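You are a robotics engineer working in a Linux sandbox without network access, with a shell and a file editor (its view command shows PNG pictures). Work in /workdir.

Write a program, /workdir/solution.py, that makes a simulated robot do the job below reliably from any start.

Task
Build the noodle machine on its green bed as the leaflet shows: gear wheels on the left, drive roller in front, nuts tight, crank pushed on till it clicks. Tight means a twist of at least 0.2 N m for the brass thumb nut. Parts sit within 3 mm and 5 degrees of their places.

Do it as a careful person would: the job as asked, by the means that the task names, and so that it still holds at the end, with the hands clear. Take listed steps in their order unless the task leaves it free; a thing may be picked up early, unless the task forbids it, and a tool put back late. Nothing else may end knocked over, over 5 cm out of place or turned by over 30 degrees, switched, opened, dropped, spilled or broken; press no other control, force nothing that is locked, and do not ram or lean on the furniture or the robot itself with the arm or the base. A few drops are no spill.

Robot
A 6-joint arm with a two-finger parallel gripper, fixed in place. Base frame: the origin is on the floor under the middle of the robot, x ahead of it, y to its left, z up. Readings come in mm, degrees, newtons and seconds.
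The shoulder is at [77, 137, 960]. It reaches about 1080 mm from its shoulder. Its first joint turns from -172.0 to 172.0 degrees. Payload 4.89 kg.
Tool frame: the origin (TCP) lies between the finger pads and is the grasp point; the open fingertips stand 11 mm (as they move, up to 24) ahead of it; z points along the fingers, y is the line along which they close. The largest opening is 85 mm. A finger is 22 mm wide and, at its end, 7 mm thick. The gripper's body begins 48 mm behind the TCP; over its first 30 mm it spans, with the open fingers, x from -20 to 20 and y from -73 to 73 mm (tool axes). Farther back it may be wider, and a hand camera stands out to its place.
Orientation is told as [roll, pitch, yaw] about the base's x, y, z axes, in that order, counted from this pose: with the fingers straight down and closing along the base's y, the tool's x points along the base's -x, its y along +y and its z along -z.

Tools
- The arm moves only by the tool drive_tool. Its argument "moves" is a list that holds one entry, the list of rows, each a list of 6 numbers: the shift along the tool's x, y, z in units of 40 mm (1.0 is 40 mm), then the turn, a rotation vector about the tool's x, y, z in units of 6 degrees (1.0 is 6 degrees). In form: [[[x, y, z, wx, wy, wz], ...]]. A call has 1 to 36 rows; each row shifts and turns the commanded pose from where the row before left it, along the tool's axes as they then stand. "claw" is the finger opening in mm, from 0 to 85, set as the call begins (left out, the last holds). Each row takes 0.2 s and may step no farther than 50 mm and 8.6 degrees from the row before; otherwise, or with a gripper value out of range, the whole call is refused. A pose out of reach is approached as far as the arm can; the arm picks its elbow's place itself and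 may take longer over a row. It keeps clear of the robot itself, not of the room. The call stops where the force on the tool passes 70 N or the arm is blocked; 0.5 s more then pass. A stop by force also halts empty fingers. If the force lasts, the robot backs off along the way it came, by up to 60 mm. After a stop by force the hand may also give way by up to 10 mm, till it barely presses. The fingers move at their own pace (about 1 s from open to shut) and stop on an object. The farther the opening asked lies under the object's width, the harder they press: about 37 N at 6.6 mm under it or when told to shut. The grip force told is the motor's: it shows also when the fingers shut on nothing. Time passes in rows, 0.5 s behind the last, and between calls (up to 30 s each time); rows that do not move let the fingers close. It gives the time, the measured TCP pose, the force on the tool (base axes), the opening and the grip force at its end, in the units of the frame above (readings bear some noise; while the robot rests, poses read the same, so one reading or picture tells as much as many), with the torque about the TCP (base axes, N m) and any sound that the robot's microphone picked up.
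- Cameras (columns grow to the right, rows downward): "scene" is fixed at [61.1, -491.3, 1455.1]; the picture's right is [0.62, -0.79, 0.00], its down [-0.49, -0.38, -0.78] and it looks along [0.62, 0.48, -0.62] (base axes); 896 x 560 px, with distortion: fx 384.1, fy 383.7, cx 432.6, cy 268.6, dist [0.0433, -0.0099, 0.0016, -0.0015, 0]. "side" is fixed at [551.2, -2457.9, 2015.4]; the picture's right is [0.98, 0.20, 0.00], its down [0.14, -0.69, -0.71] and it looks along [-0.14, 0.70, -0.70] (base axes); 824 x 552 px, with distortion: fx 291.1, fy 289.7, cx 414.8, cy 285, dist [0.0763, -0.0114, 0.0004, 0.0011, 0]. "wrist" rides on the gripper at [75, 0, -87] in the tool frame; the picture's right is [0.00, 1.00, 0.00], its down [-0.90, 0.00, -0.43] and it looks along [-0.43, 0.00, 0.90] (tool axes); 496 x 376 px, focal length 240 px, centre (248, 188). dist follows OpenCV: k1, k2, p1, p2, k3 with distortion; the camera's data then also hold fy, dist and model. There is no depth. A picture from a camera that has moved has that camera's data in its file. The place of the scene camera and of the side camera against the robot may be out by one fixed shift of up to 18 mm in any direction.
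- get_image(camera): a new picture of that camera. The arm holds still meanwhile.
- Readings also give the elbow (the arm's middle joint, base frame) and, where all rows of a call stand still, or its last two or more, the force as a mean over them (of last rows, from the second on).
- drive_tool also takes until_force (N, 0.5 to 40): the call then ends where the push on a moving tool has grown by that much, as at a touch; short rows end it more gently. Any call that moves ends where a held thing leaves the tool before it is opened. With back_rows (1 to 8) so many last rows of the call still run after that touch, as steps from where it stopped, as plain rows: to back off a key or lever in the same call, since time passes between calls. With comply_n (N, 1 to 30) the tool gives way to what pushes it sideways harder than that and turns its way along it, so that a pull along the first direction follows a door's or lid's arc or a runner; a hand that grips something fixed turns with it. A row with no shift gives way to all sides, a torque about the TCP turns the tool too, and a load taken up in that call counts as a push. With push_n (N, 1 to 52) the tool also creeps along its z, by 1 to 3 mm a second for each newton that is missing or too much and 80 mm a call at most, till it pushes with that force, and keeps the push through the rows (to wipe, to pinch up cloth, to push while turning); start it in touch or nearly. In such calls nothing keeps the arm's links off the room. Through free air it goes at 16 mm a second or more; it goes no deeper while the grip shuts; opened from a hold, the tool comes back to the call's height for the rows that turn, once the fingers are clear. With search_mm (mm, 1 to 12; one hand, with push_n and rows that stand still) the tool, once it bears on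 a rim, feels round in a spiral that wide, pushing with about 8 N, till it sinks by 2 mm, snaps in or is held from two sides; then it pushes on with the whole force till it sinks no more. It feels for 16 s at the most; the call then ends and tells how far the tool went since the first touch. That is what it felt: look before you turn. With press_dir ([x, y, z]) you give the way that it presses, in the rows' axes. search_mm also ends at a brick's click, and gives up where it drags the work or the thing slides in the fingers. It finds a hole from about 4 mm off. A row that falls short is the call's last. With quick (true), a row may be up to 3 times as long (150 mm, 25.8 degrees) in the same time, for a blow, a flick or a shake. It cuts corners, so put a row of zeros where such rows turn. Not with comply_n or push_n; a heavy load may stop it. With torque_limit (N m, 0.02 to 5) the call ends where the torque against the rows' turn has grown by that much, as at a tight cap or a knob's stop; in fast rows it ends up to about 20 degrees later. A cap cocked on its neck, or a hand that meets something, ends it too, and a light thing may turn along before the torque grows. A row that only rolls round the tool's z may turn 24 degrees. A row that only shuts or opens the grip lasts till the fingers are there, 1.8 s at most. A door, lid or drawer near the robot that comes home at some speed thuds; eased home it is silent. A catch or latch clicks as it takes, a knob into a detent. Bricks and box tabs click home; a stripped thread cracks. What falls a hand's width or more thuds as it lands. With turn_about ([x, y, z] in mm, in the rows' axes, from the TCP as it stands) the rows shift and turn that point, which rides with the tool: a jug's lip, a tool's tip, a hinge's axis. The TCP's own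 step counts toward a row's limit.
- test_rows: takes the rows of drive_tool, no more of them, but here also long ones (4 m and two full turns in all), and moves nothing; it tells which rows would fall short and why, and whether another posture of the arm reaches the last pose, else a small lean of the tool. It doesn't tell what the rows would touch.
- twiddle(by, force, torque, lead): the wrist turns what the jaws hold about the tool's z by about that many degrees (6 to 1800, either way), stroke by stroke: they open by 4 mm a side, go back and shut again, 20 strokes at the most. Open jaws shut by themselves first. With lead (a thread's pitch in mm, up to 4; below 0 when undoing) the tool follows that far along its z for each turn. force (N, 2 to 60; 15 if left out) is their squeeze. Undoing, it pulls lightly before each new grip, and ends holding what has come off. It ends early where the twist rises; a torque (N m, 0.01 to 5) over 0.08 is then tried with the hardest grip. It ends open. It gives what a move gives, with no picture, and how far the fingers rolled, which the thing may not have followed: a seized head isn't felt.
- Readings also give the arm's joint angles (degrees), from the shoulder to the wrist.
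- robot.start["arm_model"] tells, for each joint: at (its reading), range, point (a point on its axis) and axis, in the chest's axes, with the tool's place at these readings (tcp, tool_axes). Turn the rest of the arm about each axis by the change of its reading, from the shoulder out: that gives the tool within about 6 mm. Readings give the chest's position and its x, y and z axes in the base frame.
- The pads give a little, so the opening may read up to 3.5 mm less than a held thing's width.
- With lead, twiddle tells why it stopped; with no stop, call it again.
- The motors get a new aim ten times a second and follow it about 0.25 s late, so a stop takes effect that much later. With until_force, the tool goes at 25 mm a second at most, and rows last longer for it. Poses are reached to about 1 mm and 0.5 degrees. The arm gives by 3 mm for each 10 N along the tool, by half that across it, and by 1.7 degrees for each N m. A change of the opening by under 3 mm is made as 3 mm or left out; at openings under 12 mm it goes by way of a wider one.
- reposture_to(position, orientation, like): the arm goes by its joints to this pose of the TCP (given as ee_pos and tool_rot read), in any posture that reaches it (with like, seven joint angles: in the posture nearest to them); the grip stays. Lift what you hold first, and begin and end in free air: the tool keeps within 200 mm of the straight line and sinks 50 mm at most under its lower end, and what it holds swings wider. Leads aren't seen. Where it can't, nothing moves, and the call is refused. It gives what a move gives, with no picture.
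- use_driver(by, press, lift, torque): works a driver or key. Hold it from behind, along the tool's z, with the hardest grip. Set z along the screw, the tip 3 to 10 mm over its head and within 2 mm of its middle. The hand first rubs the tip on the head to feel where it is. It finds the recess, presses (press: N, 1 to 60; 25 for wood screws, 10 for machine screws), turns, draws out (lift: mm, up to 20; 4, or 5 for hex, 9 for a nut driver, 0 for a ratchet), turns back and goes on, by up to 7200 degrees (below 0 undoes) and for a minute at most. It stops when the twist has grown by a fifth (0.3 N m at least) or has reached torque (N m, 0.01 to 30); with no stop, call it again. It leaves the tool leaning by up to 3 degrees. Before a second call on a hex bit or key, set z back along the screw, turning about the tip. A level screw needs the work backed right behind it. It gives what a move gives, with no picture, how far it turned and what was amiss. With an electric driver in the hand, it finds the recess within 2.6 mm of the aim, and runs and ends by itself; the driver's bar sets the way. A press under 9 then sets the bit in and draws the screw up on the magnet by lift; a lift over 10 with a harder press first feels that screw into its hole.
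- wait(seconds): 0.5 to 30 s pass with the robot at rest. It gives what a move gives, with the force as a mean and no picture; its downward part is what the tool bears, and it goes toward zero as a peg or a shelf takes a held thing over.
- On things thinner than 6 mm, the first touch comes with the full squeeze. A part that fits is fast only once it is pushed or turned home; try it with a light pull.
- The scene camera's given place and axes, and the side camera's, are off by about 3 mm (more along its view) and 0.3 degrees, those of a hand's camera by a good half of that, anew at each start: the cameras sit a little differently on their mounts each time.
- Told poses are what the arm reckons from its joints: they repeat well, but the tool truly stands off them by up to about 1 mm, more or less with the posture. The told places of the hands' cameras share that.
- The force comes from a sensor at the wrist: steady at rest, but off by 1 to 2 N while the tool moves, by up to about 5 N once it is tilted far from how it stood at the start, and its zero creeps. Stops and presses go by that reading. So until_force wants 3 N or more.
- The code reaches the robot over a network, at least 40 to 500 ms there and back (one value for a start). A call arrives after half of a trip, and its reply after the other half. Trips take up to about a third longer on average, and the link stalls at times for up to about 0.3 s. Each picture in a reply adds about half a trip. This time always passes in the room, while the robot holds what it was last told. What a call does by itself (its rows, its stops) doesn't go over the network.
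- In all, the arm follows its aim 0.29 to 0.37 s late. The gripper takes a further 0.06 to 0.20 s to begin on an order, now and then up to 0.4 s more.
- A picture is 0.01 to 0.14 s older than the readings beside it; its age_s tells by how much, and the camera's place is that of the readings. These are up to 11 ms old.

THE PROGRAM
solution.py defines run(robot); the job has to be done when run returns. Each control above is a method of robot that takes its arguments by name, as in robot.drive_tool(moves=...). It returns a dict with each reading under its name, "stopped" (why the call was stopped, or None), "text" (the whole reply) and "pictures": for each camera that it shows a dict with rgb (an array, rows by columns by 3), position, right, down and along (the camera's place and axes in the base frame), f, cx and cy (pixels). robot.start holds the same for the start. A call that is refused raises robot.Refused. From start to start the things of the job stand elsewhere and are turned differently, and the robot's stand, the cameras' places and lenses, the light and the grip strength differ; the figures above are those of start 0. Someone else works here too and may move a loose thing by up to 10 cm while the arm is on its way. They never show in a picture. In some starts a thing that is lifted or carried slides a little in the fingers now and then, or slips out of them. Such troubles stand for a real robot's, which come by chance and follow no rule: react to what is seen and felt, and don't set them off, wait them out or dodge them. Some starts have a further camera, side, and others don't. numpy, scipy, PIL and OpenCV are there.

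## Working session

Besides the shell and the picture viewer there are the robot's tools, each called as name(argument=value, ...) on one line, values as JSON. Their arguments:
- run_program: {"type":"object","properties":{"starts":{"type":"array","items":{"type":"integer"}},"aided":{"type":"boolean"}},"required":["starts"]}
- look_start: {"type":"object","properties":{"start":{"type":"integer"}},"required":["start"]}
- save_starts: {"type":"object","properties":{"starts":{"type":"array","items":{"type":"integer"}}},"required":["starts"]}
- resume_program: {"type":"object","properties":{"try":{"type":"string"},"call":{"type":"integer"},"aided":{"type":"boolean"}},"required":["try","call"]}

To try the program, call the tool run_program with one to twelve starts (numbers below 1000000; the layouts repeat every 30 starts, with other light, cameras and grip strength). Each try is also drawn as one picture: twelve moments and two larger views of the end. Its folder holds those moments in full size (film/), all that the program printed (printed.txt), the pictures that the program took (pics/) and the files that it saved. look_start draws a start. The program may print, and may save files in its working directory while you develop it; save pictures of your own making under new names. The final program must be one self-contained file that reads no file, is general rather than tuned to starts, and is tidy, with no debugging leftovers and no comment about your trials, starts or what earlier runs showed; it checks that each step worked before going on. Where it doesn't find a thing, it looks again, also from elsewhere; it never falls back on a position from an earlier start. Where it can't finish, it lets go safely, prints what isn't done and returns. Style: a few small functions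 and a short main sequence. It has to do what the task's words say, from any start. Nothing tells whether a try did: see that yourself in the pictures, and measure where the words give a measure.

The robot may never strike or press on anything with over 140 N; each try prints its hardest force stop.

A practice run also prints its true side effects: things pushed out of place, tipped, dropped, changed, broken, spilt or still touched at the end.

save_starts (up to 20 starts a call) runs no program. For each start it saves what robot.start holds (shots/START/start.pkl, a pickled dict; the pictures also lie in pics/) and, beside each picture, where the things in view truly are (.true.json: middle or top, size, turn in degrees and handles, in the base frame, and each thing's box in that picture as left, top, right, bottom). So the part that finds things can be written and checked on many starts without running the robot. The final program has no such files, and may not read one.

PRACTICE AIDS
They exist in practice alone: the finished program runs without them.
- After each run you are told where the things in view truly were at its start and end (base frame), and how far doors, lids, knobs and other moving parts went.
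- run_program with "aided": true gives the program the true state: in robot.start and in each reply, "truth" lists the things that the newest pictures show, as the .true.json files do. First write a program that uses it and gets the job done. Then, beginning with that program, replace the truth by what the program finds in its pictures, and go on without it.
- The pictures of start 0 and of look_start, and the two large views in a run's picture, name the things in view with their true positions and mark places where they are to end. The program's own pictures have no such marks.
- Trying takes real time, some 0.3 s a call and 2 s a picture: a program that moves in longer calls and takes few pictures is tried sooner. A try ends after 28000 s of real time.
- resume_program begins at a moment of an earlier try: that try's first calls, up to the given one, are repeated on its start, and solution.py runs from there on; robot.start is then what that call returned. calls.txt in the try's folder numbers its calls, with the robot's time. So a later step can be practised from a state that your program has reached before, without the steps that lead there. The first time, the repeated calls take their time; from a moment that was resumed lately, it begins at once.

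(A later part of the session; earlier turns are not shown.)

View /tmp/e_wrist.png

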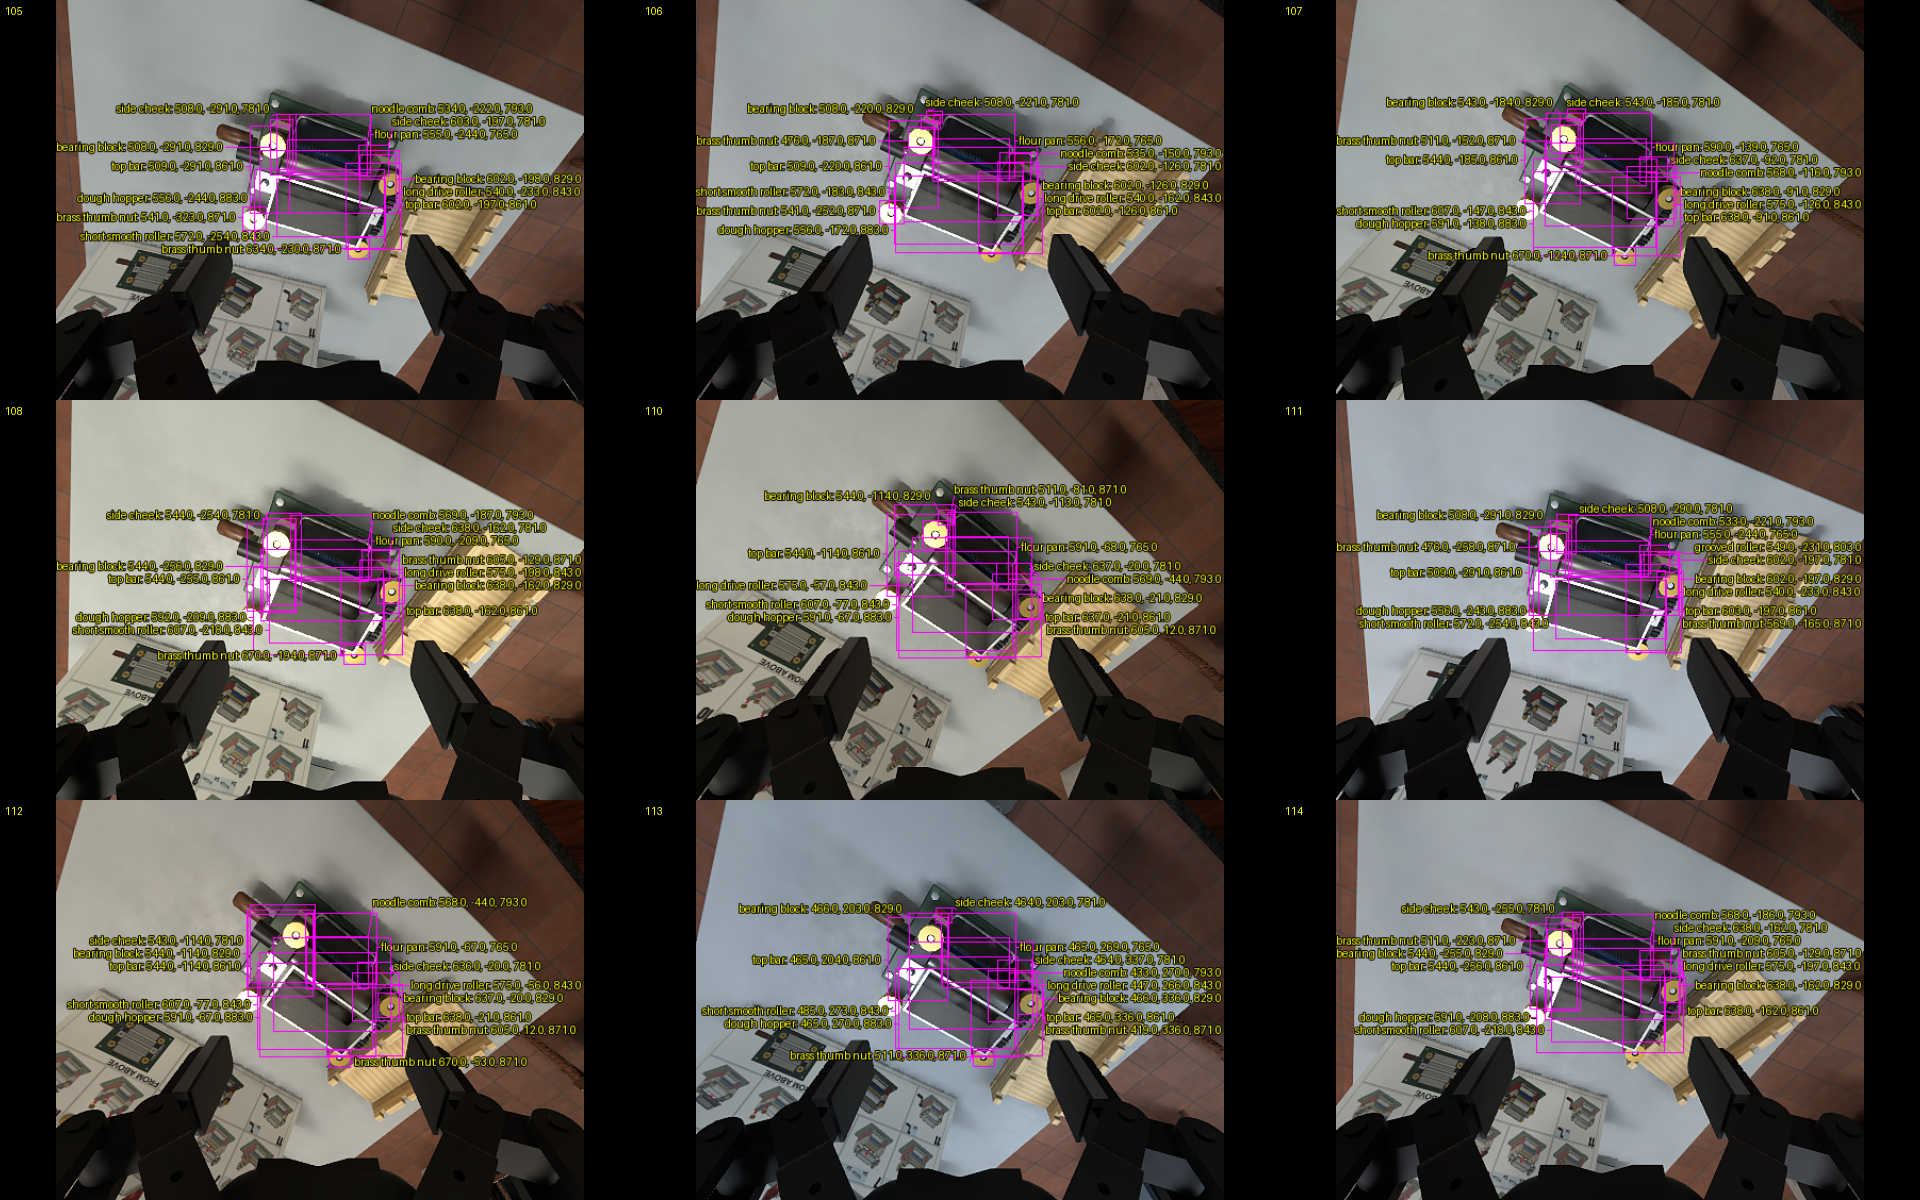

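View /tmp/e_scene.png

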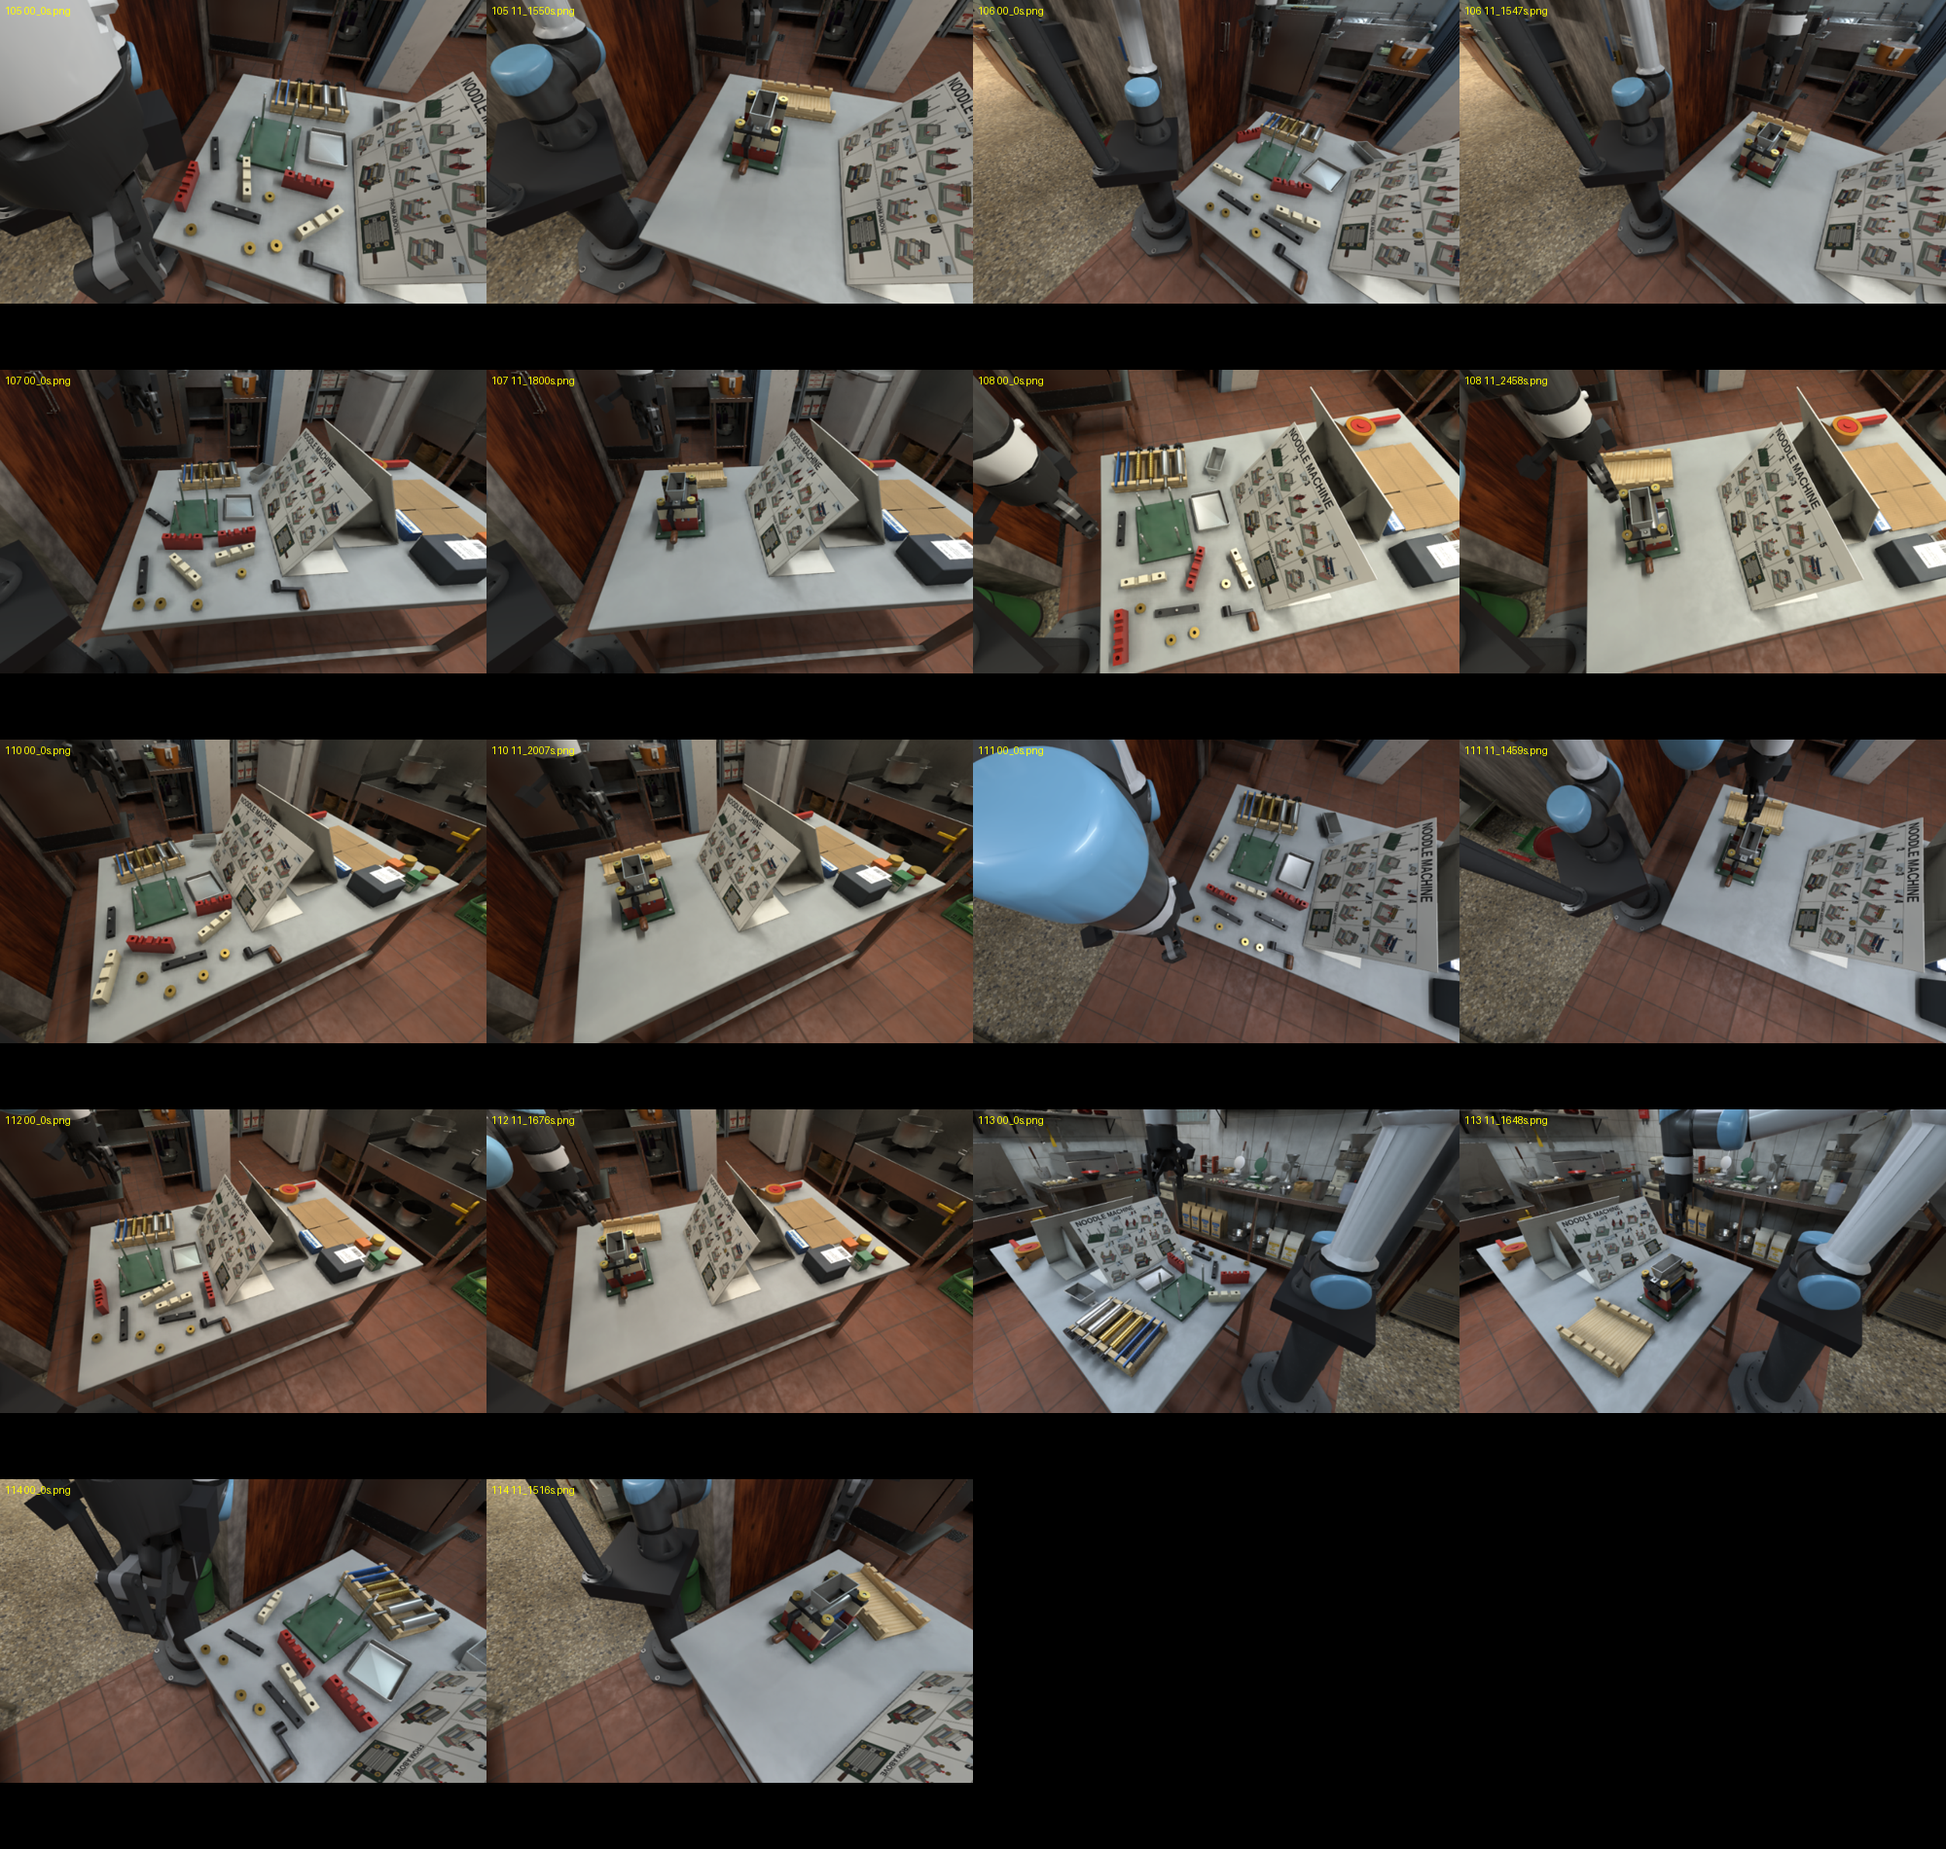

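```bash
cd /workdir; cat src/b2_parts.py | sed -n 140,233p; cat src/b1_shape.py
```

```text
@functools.lru_cache(maxsize=None)
def jaws_shape(width):
    shape, half, tip = Shape(), max(width, 0) / 2, fingertip(width)
    knuckle = -62 - 25 * (width / 85) ** 2
    sections = [(11, [(half, tip), (half + 7, tip), (half + 7, tip - 38), (half, tip - 38)]),
                (8, [(half + 7, tip - 8), (half + 13, tip - 20), (half + 13, tip - 38), (half + 7, tip - 38)]),
                (19, [(half + 1, tip - 38), (half + 14, tip - 38), (half + 32, tip - 48),
                      (64 + width / 9, knuckle + 4), (64 + width / 9, knuckle - 10), (30, -95), (6, -77)])]
    for side, (depth, corners) in itertools.product((-1, 1), sections):
        shape.solid([(x, side * y, z) for x in span(depth) for y, z in corners])
    shape.box(span(18), span(30), (-90, -48), edges=False)
    return shape


def pads_shape():
    """The clear edges of the wide open fingers, by which the camera's mount is checked."""
    shape = Shape()
    for y in span(42.55):
        shape.line((10, y, 11), (-10, y, 11))
        shape.line((-10, y, 11), (-10, y, -19))
        shape.line((9.6, y, 11), (9.6, y * 1.17, 11))
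    return shape


def wrist_shape():
    shape = Shape()
    shape.rod((0, 0, -190), (0, 0, -85), 42)
    shape.box((-57, -37), span(22), (-128, -78))
    shape.box((62, 100), span(15), (-118, -80))
    shape.box((37, 70), span(6), (-130, -100))
    return shape


class Kind:
    """A sort of part: its shape, its colour, and the ways that it can lie.

    The spots are points that show its colour. The colour is a range of log(red / green),
    log(blue / green) and log brightness, against the table's. The first of the rests is the way
    that it lies in the kit, and each of them is farther from that than the one before. After a
    turn about z by period it looks the same (0: any turn). A part that may turn freely in the
    machine has an axis. The clarity says how well its edges show.
    """

    def __init__(self, name, count, shape, spots, colour, rests, period=180, axis=None, clarity=1.0):
        self.name, self.count, self.shape, self.period, self.axis = name, count, shape, period, axis
        self.spots, self.colour, self.rests = np.array(spots, float), np.array(colour).T, rests
        self.ways = [rest @ turn(z=spin) for rest in rests for spin in range(0, 360, 180 if period else 30)]
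        self.clarity = clarity


def row_of(half, z, y=0.0, x=0.0):
    return [(x + along, y, z) for along in np.linspace(-half, half, 8)]


def block_rests(height):
    return [shift(), shift(z=60) @ turn(y=90), shift(z=10) @ turn(x=90), shift(z=height) @ turn(x=180)]


def roller_kind(name, count, radius, shaft_end, colour):
    return Kind(name, count, roller_shape(radius, shaft_end), row_of(45, 0), colour,
                [shift(z=40), shift(z=radius + 1)], 360, 0, 0.8)


STEEL = [(-0.06, 0.14), (-0.14, 0.1), (-1.6, 0.8)]
BED = Kind("green bed", 1, bed_shape(), row_of(80, 0, -60) + row_of(80, 0, 60),
           [(-0.9, -0.08), (-0.5, -0.03), (-1.8, 0.1)], [shift(z=14)])
LEAFLET = Kind("leaflet", 1, leaflet_shape(), apply(SHEET, row_of(60, 0, 5, 110)),
               [(-0.1, 0.3), (-0.3, 0.1), (-1.4, 0.6)], [shift()], 360)
PAN = Kind("flour pan", 1, pan_shape(), row_of(35, 2, -30) + row_of(35, 2, 30), STEEL, [shift()])
CHEEK = Kind("side cheek", 2, slotted_shape(55, [(-31, 3.6), (-13.5, 5.5), (13.5, 5.5), (31, 3.6)]),
             row_of(52, 42), [(0.25, 1.8), (-0.3, 0.15), (-2.0, 0.3)], block_rests(55))
GROOVED = roller_kind("grooved roller", 2, 12.5, 78.5, [(0.08, 0.6), (-1.5, -0.3), (-1.8, 0.5)])
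COMB = Kind("noodle comb", 2, comb_shape(), row_of(65, 9), [(-1.0, -0.06), (0.14, 1.0), (-1.8, 0.3)],
            [shift(z=37.3), shift(z=43.6), shift(z=3) @ turn(x=90)])
BLOCK = Kind("bearing block", 2, slotted_shape(40, [(-18.5, 5.5), (18.5, 5.5)]),
             row_of(36, 30), [(0.0, 0.2), (-0.4, -0.04), (-1.0, 0.7)], block_rests(40))
SMOOTH = roller_kind("short smooth roller", 1, 17.5, 78.5, STEEL)
DRIVE = roller_kind("long drive roller", 1, 17.5, 95.5, STEEL)
BAR = Kind("top bar", 2, bar_shape(), row_of(36, 12), [(-0.1, 0.12), (-0.1, 0.14), (-3.0, -0.1)],
           block_rests(14)[:3])
NUT = Kind("brass thumb nut", 4, nut_shape(), circle(np.array([0, 0, 12]), EZ, 8.5, 8),
           [(0.0, 0.5), (-1.5, 0.0), (-1.8, 0.8)],
           [shift(), shift(z=12.5) @ turn(x=90), shift(z=16) @ turn(x=180)], 0, 2)
HOPPER = Kind("dough hopper", 1, hopper_shape(), row_of(40, 30), STEEL,
              [shift(), shift(z=11.1) @ turn(x=68.5), shift(z=40) @ turn(x=180)])
CRANK = Kind("crank", 1, crank_shape(), row_of(14, 0, 64.3, 49), [(0.15, 1.0), (-0.8, -0.05), (-2.0, 0.3)],
             [shift(z=11), shift(z=11) @ turn(x=180)], 360, 0)
RACK_SLOTS = [(COMB, -112, 37.3), (COMB, -80, 37.3), (GROOVED, -40.9, 40), (GROOVED, 4.1, 40),
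              (DRIVE, 54.2, 40), (SMOOTH, 107.2, 40)]
RACK = Kind("rack", 1, rack_shape(), row_of(0, 43, 30, 66) + row_of(0, 43, -60, -66),
            [(0.05, 0.6), (-0.9, -0.1), (-1.5, 0.6)], [shift()], 360)
WRIST = wrist_shape()
KIT = [PAN, CHEEK, GROOVED, COMB, BLOCK, SMOOTH, DRIVE, BAR, NUT, HOPPER, CRANK]


# ---------------------------------------------------------------- shapes

def circle(centre, axis, radius, count):
    u = unit(np.cross(axis, EY if abs(axis[1]) < 0.9 else EX))
    angles = np.arange(count)[:, None] * 2 * np.pi / count
    return centre + radius * (np.cos(angles) * u + np.sin(angles) * np.cross(axis, u))


class Shape:
    """The edges that a thing shows and the convex solids that it is made of.

    A gleaming shape is a vessel that shows by the bright rods of its rim, where their walls are seen from inside.
    """

    def __init__(self, gleaming=False):
        self.gleaming = gleaming
        self.points, self.tangents = np.zeros((0, 3)), np.zeros((0, 3))
        self.rods, self.hulls, self.cloud = [], [], np.zeros((0, 3))
        self.middle, self.radius = np.zeros(3), 0.0

    def line(self, a, b):
        a, b = np.array(a, float), np.array(b, float)
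        count = max(1, int(norm(b - a) / 2.5 + 0.43))
        along = (np.arange(count)[:, None] + 1) / (count + 1)
        self.points = np.r_[self.points, a + along * (b - a)]
        self.tangents = np.r_[self.tangents, np.tile(unit(b - a), (count, 1))]

    def loop(self, corners):
        for a, b in zip(corners, np.roll(corners, -1, axis=0)):
            self.line(a, b)

    def ring(self, centre, axis, radius):
        points = circle(np.array(centre, float), axis, radius, max(20, 4 * int(radius * 0.77)))
        self.points = np.r_[self.points, points]
        self.tangents = np.r_[self.tangents, unit(np.cross(axis, points - centre))]

    def solid(self, corners):
        hull = ConvexHull(corners)
        self.hulls.append(np.unique(hull.equations.round(4), axis=0))
        pairs = {tuple(sorted(pair)) for face in hull.simplices for pair in itertools.combinations(face, 2)}
        cloud = np.vstack([np.linspace(a, b, int(norm(b - a) / 5) + 2) for a, b in hull.points[list(pairs)]])
        self.cloud = np.r_[self.cloud, cloud[np.unique((cloud / 3).round(), axis=0, return_index=True)[1]]]
        self.middle = (self.cloud.min(axis=0) + self.cloud.max(axis=0)) / 2
        self.radius = norm(self.cloud - self.middle, axis=1).max()

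    def prism(self, lower, upper, edges=True):
        self.solid(np.r_[lower, upper])
        if edges:
            self.loop(lower)
            self.loop(upper)
            for a, b in zip(lower, upper):
                self.line(a, b)

    def box(self, xs, ys, zs, edges=True):
        self.prism(rectangle(xs, ys, zs[0]), rectangle(xs, ys, zs[1]), edges)

    def rod(self, a, b, radius, rims=(0, 1), sides=True):
        ends = np.array([a, b], float)
        axis = unit(ends[1] - ends[0])
        self.solid(np.vstack([circle(end, axis, radius, 12) for end in ends]))
        for index in rims:
            self.ring(ends[index], axis, radius)
        if sides:
            self.rods.append((*ends, radius))

    def edges(self, eye, every=False):
        """Edge points and their directions, with the outlines of rods as seen from eye; every: dull ones too."""
        points, tangents = [self.points], [self.tangents]
        for a, b, radius in self.rods:
            axis = unit(b - a)
            across = eye - a - (eye - a) @ axis * axis
            near = radius / max(norm(across), radius)
            count = max(1, int(norm(b - a) / 2.5 + 0.43))
            middle = a + (np.arange(count)[:, None] + 1) / (count + 1) * (b - a)
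            dull = self.gleaming and unit(across) @ unit((a + b) * (1, 1, 0)) > -0.14
            for side in (-1, 1) if every or not dull else ():
                out = near * unit(across) + side * np.sqrt(1 - near ** 2) * np.cross(axis, unit(across))
                points.append(middle + radius * out)
                tangents.append(np.tile(-side * axis, (count, 1)))
        return np.vstack(points), np.vstack(tangents)

    def hides(self, points, eye, skin=0.4):
        """Which points lie behind the shape; a negative skin makes the shape thicker."""
        hidden = np.zeros(len(points), bool)
        if not np.any(norm(np.cross(unit(points - eye), self.middle - eye), axis=1) < self.radius):
            return hidden
        for planes in self.hulls:
            start = points @ planes[:, :3].T + planes[:, 3] + skin
            rate = (eye - points) @ planes[:, :3].T + 1e-9
            cross = -start / rate
            enter = np.where(rate < 0, cross, 0).max(axis=1).clip(min=0)
            hidden |= enter < np.where(rate > 0, cross, 1).min(axis=1).clip(max=1)
        return hidden

    def distance(self, points, limit=60.0):
        """About how near the nearest of the points comes to the shape (below 0: inside)."""
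        near = np.all((points > self.cloud.min(axis=0) - limit) & (points < self.cloud.max(axis=0) + limit), axis=1)
        return min((points[near] @ planes[:, :3].T + planes[:, 3]).max(axis=1).min(initial=limit)
                   for planes in self.hulls)


def gap(thing, other, limit=25.0):
    """About how far two placed shapes are apart, up to limit."""
    (a, a_pose), (b, b_pose) = thing, other
    rel = inv(a_pose) @ b_pose
    if norm(apply(rel, b.middle) - a.middle) > a.radius + b.radius + limit:
        return limit
    return min(a.distance(apply(rel, b.cloud), limit), b.distance(apply(inv(rel), a.cloud), limit))


def rectangle(xs, ys, z):
    return np.array([(xs[0], ys[0], z), (xs[1], ys[0], z), (xs[1], ys[1], z), (xs[0], ys[1], z)], float)


def span(half, middle=0.0):
    return middle - half, middle + half
```

```bash
cd /workdir; cat build.sh; echo ---; cat final.py; echo ---; cat ed.py; echo ---; cat m.py; echo ---; cat rs.py; echo ---; cat mc.py; ls; for n in 564 570 572 578 580 594; do cat runs/033_start109/pics/${n}_wrist.json; echo; done
```

```text
#!/bin/bash
cd /workdir; cat src/*.py > solution.py; python3 -c "print('\nEXP='+repr(open('exp.py').read()))" >> solution.py; python3 -c "import solution"
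---
# builds the final solution.py: all sources but z_main, without debug and snap calls
import ast,glob,re,sys
src=''.join(open(f).read() for f in sorted(glob.glob('/workdir/src/*.py')) if 'z_main' not in f)
isdbg=lambda n:isinstance(n,ast.Expr) and isinstance(n.value,ast.Call) and getattr(n.value.func,'id','') in('debug','snap')
kill=set()
for n in ast.walk(ast.parse(src)):
    if isdbg(n) or isinstance(n,ast.If) and not n.orelse and all(map(isdbg,n.body)): kill|=set(range(n.lineno,n.end_lineno+1))
out='\n'.join(l for i,l in enumerate(src.split('\n'),1) if i not in kill)
out=re.sub(r'\n+(# -{20})',r'\n\n\n\1',out).rstrip('\n')+'\n'
assert 'debug' not in out and 'snap(' not in out
compile(out,'x','exec'); open(sys.argv[1] if sys.argv[1:] else '/workdir/solution.py','w').write(out)
print(len(out.split('\n')),'lines; long:',[i for i,l in enumerate(out.split('\n'),1) if len(l)>120])
---
import re
def edit(p,*pairs):
    p='/workdir/src/'+[f for f in __import__('os').listdir('/workdir/src') if f.startswith(p)][0]; s=open(p).read()
    for a,b in zip(pairs[::2],pairs[1::2]):
        assert s.count(a)==1,(s.count(a),a)
        s=s.replace(a,b)
    open(p,'w').write(s)
def func(p,name,new):
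    """replace a def (any indent) by new text"""
    p='/workdir/src/'+[f for f in __import__('os').listdir('/workdir/src') if f.startswith(p)][0]; L=open(p).read().split('\n')
    i=[k for k,l in enumerate(L) if re.match(rf'\s*(def|class) {name}[(:]',l)]; assert len(i)==1,(name,i); i=i[0]
    ind=len(L[i])-len(L[i].lstrip()); j=i+1
    while j<len(L) and (not L[j].strip() or len(L[j])-len(L[j].lstrip())>ind): j+=1
    while not L[j-1].strip(): j-=1
    if new.strip(): L[i:j]=new.strip('\n').split('\n')
    else: del L[i:j+(1 if ind else 2)]
    open(p,'w').write('\n'.join(L))
---
import sys,glob,cv2,numpy as np
# m.py run cols scale patterns...
run,cols,scale=sys.argv[1],int(sys.argv[2]),float(sys.argv[3]); t=[]
for p in sys.argv[4:]:
    crop=None
    if '@' in p: p,c=p.split('@'); crop=list(map(int,c.split(',')))
    for f in sorted(glob.glob(f'/workdir/runs/{run}*/{p}')):
        i=cv2.imread(f)
        if 'wrist' in f: i=cv2.resize((255*(i[::-1,::-1]/255.)**0.75).astype(np.uint8),None,fx=2,fy=2,interpolation=cv2.INTER_CUBIC)
        if crop: i=i[crop[1]:crop[3],crop[0]:crop[2]]
        i=cv2.resize(i,None,fx=scale,fy=scale,interpolation=cv2.INTER_AREA if scale<1 else cv2.INTER_CUBIC)
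        cv2.putText(i,f.split('/')[-1],(5,18),0,0.55,(0,255,255),1); t.append(i)
H=max(i.shape[0] for i in t);W=max(i.shape[1] for i in t)
t=[np.pad(i,((0,H-i.shape[0]),(0,W-i.shape[1]),(0,0))) for i in t]
while len(t)%cols: t.append(t[0]*0)
cv2.imwrite('/workdir/v/a.png',np.vstack([np.hstack(t[k:k+cols]) for k in range(0,len(t),cols)]))
---
import sys,glob,re
for d in sorted(glob.glob(f'/workdir/runs/{sys.argv[1]}_*')):
    print('##',d[-12:]); log=open(d+'/log.txt',errors='ignore').read()
    for sec in log.split('=====')[1:]:
        if 'DROPPED' in sec or 'TROUBLE' in sec:
            m=re.search(r'\[(\d+)\] DROPPED.*?\[(.*?)\] \S+ ?(.*)',sec)
            T=[re.sub(r'^(the|a) [a-z ]*?(is|does|has|did)',r'\2',t.split(' [')[0][len(sec.split('\n')[0]):])[:22] for t in re.findall(r'TROUBLE(.*)',sec)]
            T=[t.strip() for t in T[bool(m):]]; U=[f'{t}x{T.count(t)}' for t in dict.fromkeys(T)]
            print('  OK  ' if 'SAVED' in sec else '  FAIL',sec.split('\n')[0],m and (m.group(1),m.group(3)),'turns',sec.count('put down'),U)
---
import sys,glob,re,cv2,numpy as np
# mc.py run cols scale calls... : pictures by call number
d=glob.glob(f'/workdir/runs/{sys.argv[1]}*')[0]; cols,scale=int(sys.argv[2]),float(sys.argv[3])
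calls=[int(c) for c in re.findall(r'^\[(\d+)\] get_image',open(d+'/replies.txt',errors='ignore').read(),re.M)]
files=sorted(glob.glob(d+'/pics/*_wrist.png'))[1:]; P=dict(zip(calls,files)); t=[]
for c in map(int,sys.argv[4:]):
    c=min(P,key=lambda k:abs(k-c)); i=cv2.imread(P[c]); i=cv2.resize((255*(i[::-1,::-1]/255.)**0.75).astype(np.uint8),None,fx=scale,fy=scale,interpolation=cv2.INTER_CUBIC if scale>=1 else cv2.INTER_AREA)
    cv2.putText(i,str(c),(5,18),0,0.6,(0,255,255),2); t.append(i)
while len(t)%cols: t.append(t[0]*0)
cv2.imwrite('/workdir/v/a.png',np.vstack([np.hstack(t[k:k+cols]) for k in range(0,len(t),cols)]))
__pycache__
build.sh
d1.py
d10.py
d11.py
d12.py
d13.py
d14.py
d15.py
d16.py
d17.py
d18.py
d19.py
d2.py
d20.py
d21.py
d22.py
d23.py
d24.py
d25.py
d26.py
d27.py
d28.py
d29.py
d3.py
d30.py
d31.py
d32.py
d33.py
d34.py
d35.py
d36.py
d37.py
d38.py
d39.py
d4.py
d40.py
d41.py
d42.py
d43.py
d44.py
d45.py
d46.py
d47.py
d48.py
d49.py
d5.py
d50.py
d51.py
d52.py
d53.py
d6.py
d7.py
d8.py
d9.py
dev.py
dimfit.py
e1.py
e2.py
e3.py
e4.py
e5.py
e6.py
ed.py
exp.py
exp_drop.py
exp_drop2.py
exp_drop3.py
exp_full.py
final.py
final_a.py
geo.py
m.py
mc.py
mosaic.py
mv.py
o1.txt
o2.txt
pics
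plan.py
rect.py
rs.py
runs
shots
solution.py
src
src_v1
src_v2
src_v3
src_v4
src_v5
st.sh
start0
v
{"position": [714.1, 442.3, 987.6], "right": [-0.0171, 0.9999, 0.0003], "down": [0.9054, 0.0153, 0.4244], "along": [0.4243, 0.0075, -0.9055], "f": 239.8, "cx": 248.0, "cy": 188.0, "age_s": 0.045}
{"position": [791.1, 325.0, 1103.1], "right": [-0.9997, -0.027, -0.0012], "down": [-0.0249, 0.9008, 0.4335], "along": [-0.0107, 0.4335, -0.9011], "f": 239.8, "cx": 248.0, "cy": 188.0, "age_s": 0.033}
{"position": [713.7, 440.4, 987.9], "right": [-0.0225, 0.9998, 0.0002], "down": [0.9017, 0.0202, 0.4319], "along": [0.4317, 0.0098, -0.9019], "f": 239.8, "cx": 248.0, "cy": 188.0, "age_s": 0.026}
{"position": [872.5, 388.5, 891.6], "right": [-0.9439, -0.3302, -0.0026], "down": [-0.2984, 0.8497, 0.4349], "along": [-0.1413, 0.4112, -0.9005], "f": 239.8, "cx": 248.0, "cy": 188.0, "age_s": 0.028}
{"position": [870.2, 387.6, 975.4], "right": [-0.9439, -0.3301, -0.0056], "down": [-0.2994, 0.8489, 0.4356], "along": [-0.139, 0.4129, -0.9001], "f": 239.8, "cx": 248.0, "cy": 188.0, "age_s": 0.025}
{"position": [397.8, 165.3, 1029.6], "right": [-0.0064, 0.9999, 0.0149], "down": [0.9372, 0.0009, 0.349], "along": [0.3489, 0.0162, -0.937], "f": 239.8, "cx": 248.0, "cy": 188.0, "age_s": 0.036}
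```

```bash
cd /workdir; grep -n "SHEET\|^TABLE\|^MOUNT" src/*.py; sed -n '/^def leaflet_shape/,/^def /p' src/b2_parts.py; cat src/c_view.py; cat dev.py; cat exp_full.py; ls shots | tr '\n' ' '
```

```text
src/b2_parts.py:4:TABLE = 740.0
src/b2_parts.py:7:SHEET = shift(z=5.8) @ turn(x=60)
src/b2_parts.py:26:    shape.loop(apply(SHEET, rectangle((67.4, 150.8), (11, 79.2), 0)))
src/b2_parts.py:28:        shape.line(*apply(SHEET, [(x, 0, 0), (x, 150, 0)]))
src/b2_parts.py:29:    shape.solid(apply(SHEET, np.r_[rectangle(span(211), (-6, 302), 0), rectangle(span(211), (-6, 302), -6)]))
src/b2_parts.py:206:LEAFLET = Kind("leaflet", 1, leaflet_shape(), apply(SHEET, row_of(60, 0, 5, 110)),
src/c_view.py:4:MOUNT = shift(75.3, 0, -87) @ turn(y=-25.47) @ turn(z=90)
def leaflet_shape():
    """The leaning sheet with its frame and its dark last panel, and the stand behind it."""
    shape = Shape()
    shape.loop(apply(SHEET, rectangle((67.4, 150.8), (11, 79.2), 0)))
    for x in span(202):
        shape.line(*apply(SHEET, [(x, 0, 0), (x, 150, 0)]))
    shape.solid(apply(SHEET, np.r_[rectangle(span(211), (-6, 302), 0), rectangle(span(211), (-6, 302), -6)]))
    shape.solid(np.r_[rectangle(span(211), (10, 170), 0), rectangle(span(130), (130, 170), 200)])
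    return shape


def rack_shape():

# ---------------------------------------------------------------- pictures

MOUNT = shift(75.3, 0, -87) @ turn(y=-25.47) @ turn(z=90)


class View:
    """A picture of the hand camera, with the tool's pose and the things that may hide others."""

    def __init__(self, picture, correction):
        self.told = np.eye(4)
        self.told[:3, :3] = Rotation.from_matrix(
            np.transpose([picture[key] for key in ("right", "down", "along")])).as_matrix()
        self.told[:3, 3] = picture["position"]
        self.pose, self.tool = self.told @ correction, self.told @ inv(MOUNT)
        self.focal, self.centre = picture["f"], np.array([picture["cx"], picture["cy"]]) - 0.5
        self.rgb = cv2.GaussianBlur(picture["rgb"].astype(np.float32), (0, 0), 0.6)
        self.things, self.tolerance = [], 0.8

    def project(self, points):
        local = (points - self.pose[:3, 3]) @ self.pose[:3, :3]
        return local[..., :2] / np.maximum(local[..., 2:], 1.0) * self.focal + self.centre

    def inside(self, pixels, border=3):
        return np.all((pixels > border) & (pixels < np.array(self.rgb.shape[1::-1]) - 1 - border), axis=-1)

    def sample(self, pixels):
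        return cv2.remap(self.rgb, pixels.astype(np.float32), None, cv2.INTER_CUBIC,
                         borderMode=cv2.BORDER_REPLICATE)

    def shows(self, points, own=None):
        """Which points are in the picture and behind none of the known things, but for their own."""
        shown = self.inside(self.project(points))
        for shape, pose in self.things:
            if shown.any() and not (own and shape is own[0] and norm(pose[:3, 3] - own[1][:3, 3]) < 12):
                back = inv(pose)
                shown[shown] = ~shape.hides(apply(back, points[shown]), apply(back, self.pose[:3, 3]), -0.8)
        return shown

    def outline(self, shape, pose):
        """The visible edge points of a shape (own frame), their pixels and their normals."""
        eye = apply(inv(pose), self.pose[:3, 3])
        points, tangents = shape.edges(eye)
        keep = ~shape.hides(points, eye)
        keep[keep] = self.shows(apply(pose, points[keep]), (shape, pose))
        points, tangents = points[keep], tangents[keep]
        pixels = self.project(apply(pose, points))
        along = unit(self.project(apply(pose, points + 0.1 * tangents)) - pixels)
        return points, pixels, along[:, ::-1] * (-1, 1)

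    def find_edges(self, pixels, normals, reach, rising=False):
        """How far along each normal the most likely edge lies, and how clear it is (0 to 1)."""
        if not len(pixels):
            return np.zeros(0), np.zeros(0)
        steps = np.arange(-reach - 1, reach + 1.1, 0.5)
        lines = pixels[:, None] + steps[:, None] * normals[:, None]
        along = (normals[:, ::-1] * (-1, 1))[:, None]
        before, on, after = (self.sample(lines + side * along) for side in (-1.2, 0, 1.2))
        colours = (before + on + after) / 3
        crooked = ((after - before)[:, 2:-2] ** 2).mean(axis=-1) / 2.4 ** 2
        change = colours[:, 2:] - colours[:, :-2]
        slope = change.mean(axis=-1).clip(min=0) if rising else norm(change, axis=-1) / np.sqrt(3)
        left, peak, right = slope[:, :-2], slope[:, 1:-1], slope[:, 2:]
        offsets = steps[2:-2] + 0.25 * (right - left) / np.maximum(2 * peak - left - right, 1e-3)
        clear = np.where((peak >= left) & (peak > right), peak ** 2 / (peak ** 2 + 2 * crooked + 16), 0)
        merit = clear * peak ** 0.3 / (1 + (offsets / reach) ** 2)
        best = np.arange(len(pixels)), merit.argmax(axis=1)
        return np.where(clear[best] > 0, offsets[best], 0), clear[best]


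class Silhouette(View):
    """A view that shows only what is yellow, so that a brass part has a clean contour and no gleams."""

    def __init__(self, view, white):
        vars(self).update(vars(view))
        colours = view.rgb / white
        yellow = ((colours[..., :2].min(axis=-1) - colours[..., 2] - 0.02) / 0.11).clip(0, 1)
        self.rgb, self.tolerance = np.dstack([100 * yellow] * 3).astype(np.float32), 1.3

    def outline(self, shape, pose):
        """Evenly spaced points of the outer contour, with normals that point inward."""
        points, pixels, normals = super().outline(shape, pose)
        camera = inv(pose) @ self.pose
        eye, aside = camera[:3, 3], normals @ camera[:3, :2].T
        ahead, behind = (shape.hides(2 * (points + side * aside) - eye, eye, 0) for side in (1, -1))
        keep = np.flatnonzero(ahead != behind)
        keep = keep[np.unique((pixels[keep] * norm(eye) / self.focal / 2).round(), axis=0, return_index=True)[1]]
        return points[keep], pixels[keep], normals[keep] * np.where(ahead[keep], 1, -1)[:, None]

    def find_edges(self, pixels, normals, reach, *_):
        """Only an edge from dull to yellow counts."""
        return super().find_edges(pixels, normals, reach, rising=True)


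@functools.lru_cache(maxsize=8)
def silhouette(view, white):
    return Silhouette(view, np.array(white))


def settle(place, sigmas, reaches=(6, 4, 3, 2, 1.5, 1.5)):
    """Finds the parameters that lay edge models on the edges in pictures.

    place(parameters) yields (view, shape, pose) for every model in every picture, and sigmas
    says how far each parameter is expected from zero. Also returns the share of the visible
    edge points that found an edge, and their number.
    """
    sigmas = np.array(sigmas, float)
    values = np.zeros(len(sigmas))
    for reach in reaches:
        models = list(place(values))
        outlines = [view.outline(shape, pose) for view, shape, pose in models]
        offsets, clear = np.hstack([view.find_edges(pixels, normals, reach, shape.gleaming)
                                    for (view, shape, _), (_, pixels, normals) in zip(models, outlines)])

        def moved(trial):
            return np.concatenate([((view.project(apply(pose, points)) - pixels) * normals).sum(axis=1)
                                   for (view, _, pose), (points, pixels, normals) in zip(place(trial), outlines)])

        slopes = np.transpose([moved(values + step) * 100 for step in np.eye(len(values)) / 100])
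        change = np.zeros(len(values))
        for _ in range(6):
            weights = clear / (1 + ((offsets - slopes @ change) / (0.25 * reach)) ** 2) ** 2
            change = np.linalg.solve(slopes.T * weights @ slopes + np.diag(sigmas ** -2.0),
                                     slopes.T @ (weights * offsets) - values / sigmas ** 2)
        values = values + change
    found = clear * (np.abs(offsets - slopes @ change) < models[0][0].tolerance)
    return values, found.sum() / max(len(found), 1), len(found)

import glob,os,pickle,json,sys,time
for _f in sorted(glob.glob('/workdir/src/*.py')): exec(compile(open(_f).read(),_f,'exec'))
from geo import load
from rect import pad
def draw(view,items,scale=3,margin=15,full=False,rad=14):
    im=cv2.resize((255*(view.rgb[:,:,::-1].clip(0,255)/255)**0.75).astype(np.uint8),None,fx=scale,fy=scale,interpolation=cv2.INTER_CUBIC)
    allp=[]
    for shape,pose in items:
        p,px,n=view.outline(shape,pose); o,c=view.find_edges(px,n,1.5); allp.append(px)
        for q,oo,cc in zip(px,o,c):
            cv2.circle(im,tuple(int(v) for v in ((q+0.5)*scale*16-8)),rad,(0,255,0) if cc>0.4 and abs(oo)<0.8 else (0,0,255),-1,cv2.LINE_AA,4)
    if not full and sum(map(len,allp)):
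        a=np.vstack(allp); lo=np.maximum(a.min(0)-margin,0)*scale; hi=(a.max(0)+margin)*scale
        im=im[int(lo[1]):int(hi[1]),int(lo[0]):int(hi[0])]
    return np.ascontiguousarray(im[::-1,::-1])
def truth(s):
    T={}
    for c in ['scene','wrist','side']:
        try: t=json.load(open(f'/workdir/shots/{s%30}/pics/000_{c}.true.json'))
        except: continue
        for x in t['things']: T[(x['name'],tuple(x['centre']))]=x
    return list(T.values())
np.set_printoptions(suppress=True,precision=2,linewidth=160)

def pics(run):
    d=glob.glob(f'/workdir/runs/{run}*')[0]
    calls=[l for l in open(d+'/replies.txt')]; fs=sorted(glob.glob(d+'/pics/*wrist.png')); fs=[f for f in fs if '/000_' not in f]
    out={}; w=85; k=0; n=sum('get_image' in l for l in calls); fs=fs[-n:]
    for l in calls:
        if 'width: ' in l: w=float(l.split('width: ')[1].split()[0])
        if 'get_image' in l: out[int(l[1:l.index(']')])]=(fs[k],w); k+=1
    return d,out
def state(run,call):
    d=glob.glob(f'/workdir/runs/{run}*')[0]
    class R: start={}
    return restore(R,f'{d}/state{call}.pkl')
def view_at(run,call,b):
    f,w=pics(run)[1][call]; v=View(load(f),b.arm.correction); v.things=[(jaws_shape(round(w)),v.tool)]; return v
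class Logged(Fitter):
    def complete(b,job):
        if job is b.first: b.save(b)
        b.dbg('=====',job.name); b.base.complete(b,job); b.save(b)
b=Logged(Arm(robot)); b.start=robot.start; b.base=Fitter; b.dbg=debug; b.save=save; b.first=JOBS[0]
b.find_bed(); b.survey()
try:
    for job in JOBS: b.complete(job)
    debug('ALL DONE'); print('ALL DONE')
finally: b.withdraw()
0 1 10 11 12 13 14 15 16 17 18 19 2 20 21 22 23 24 25 26 27 28 29 3 30 31 4 5 6 60 61 7 8 9 
```

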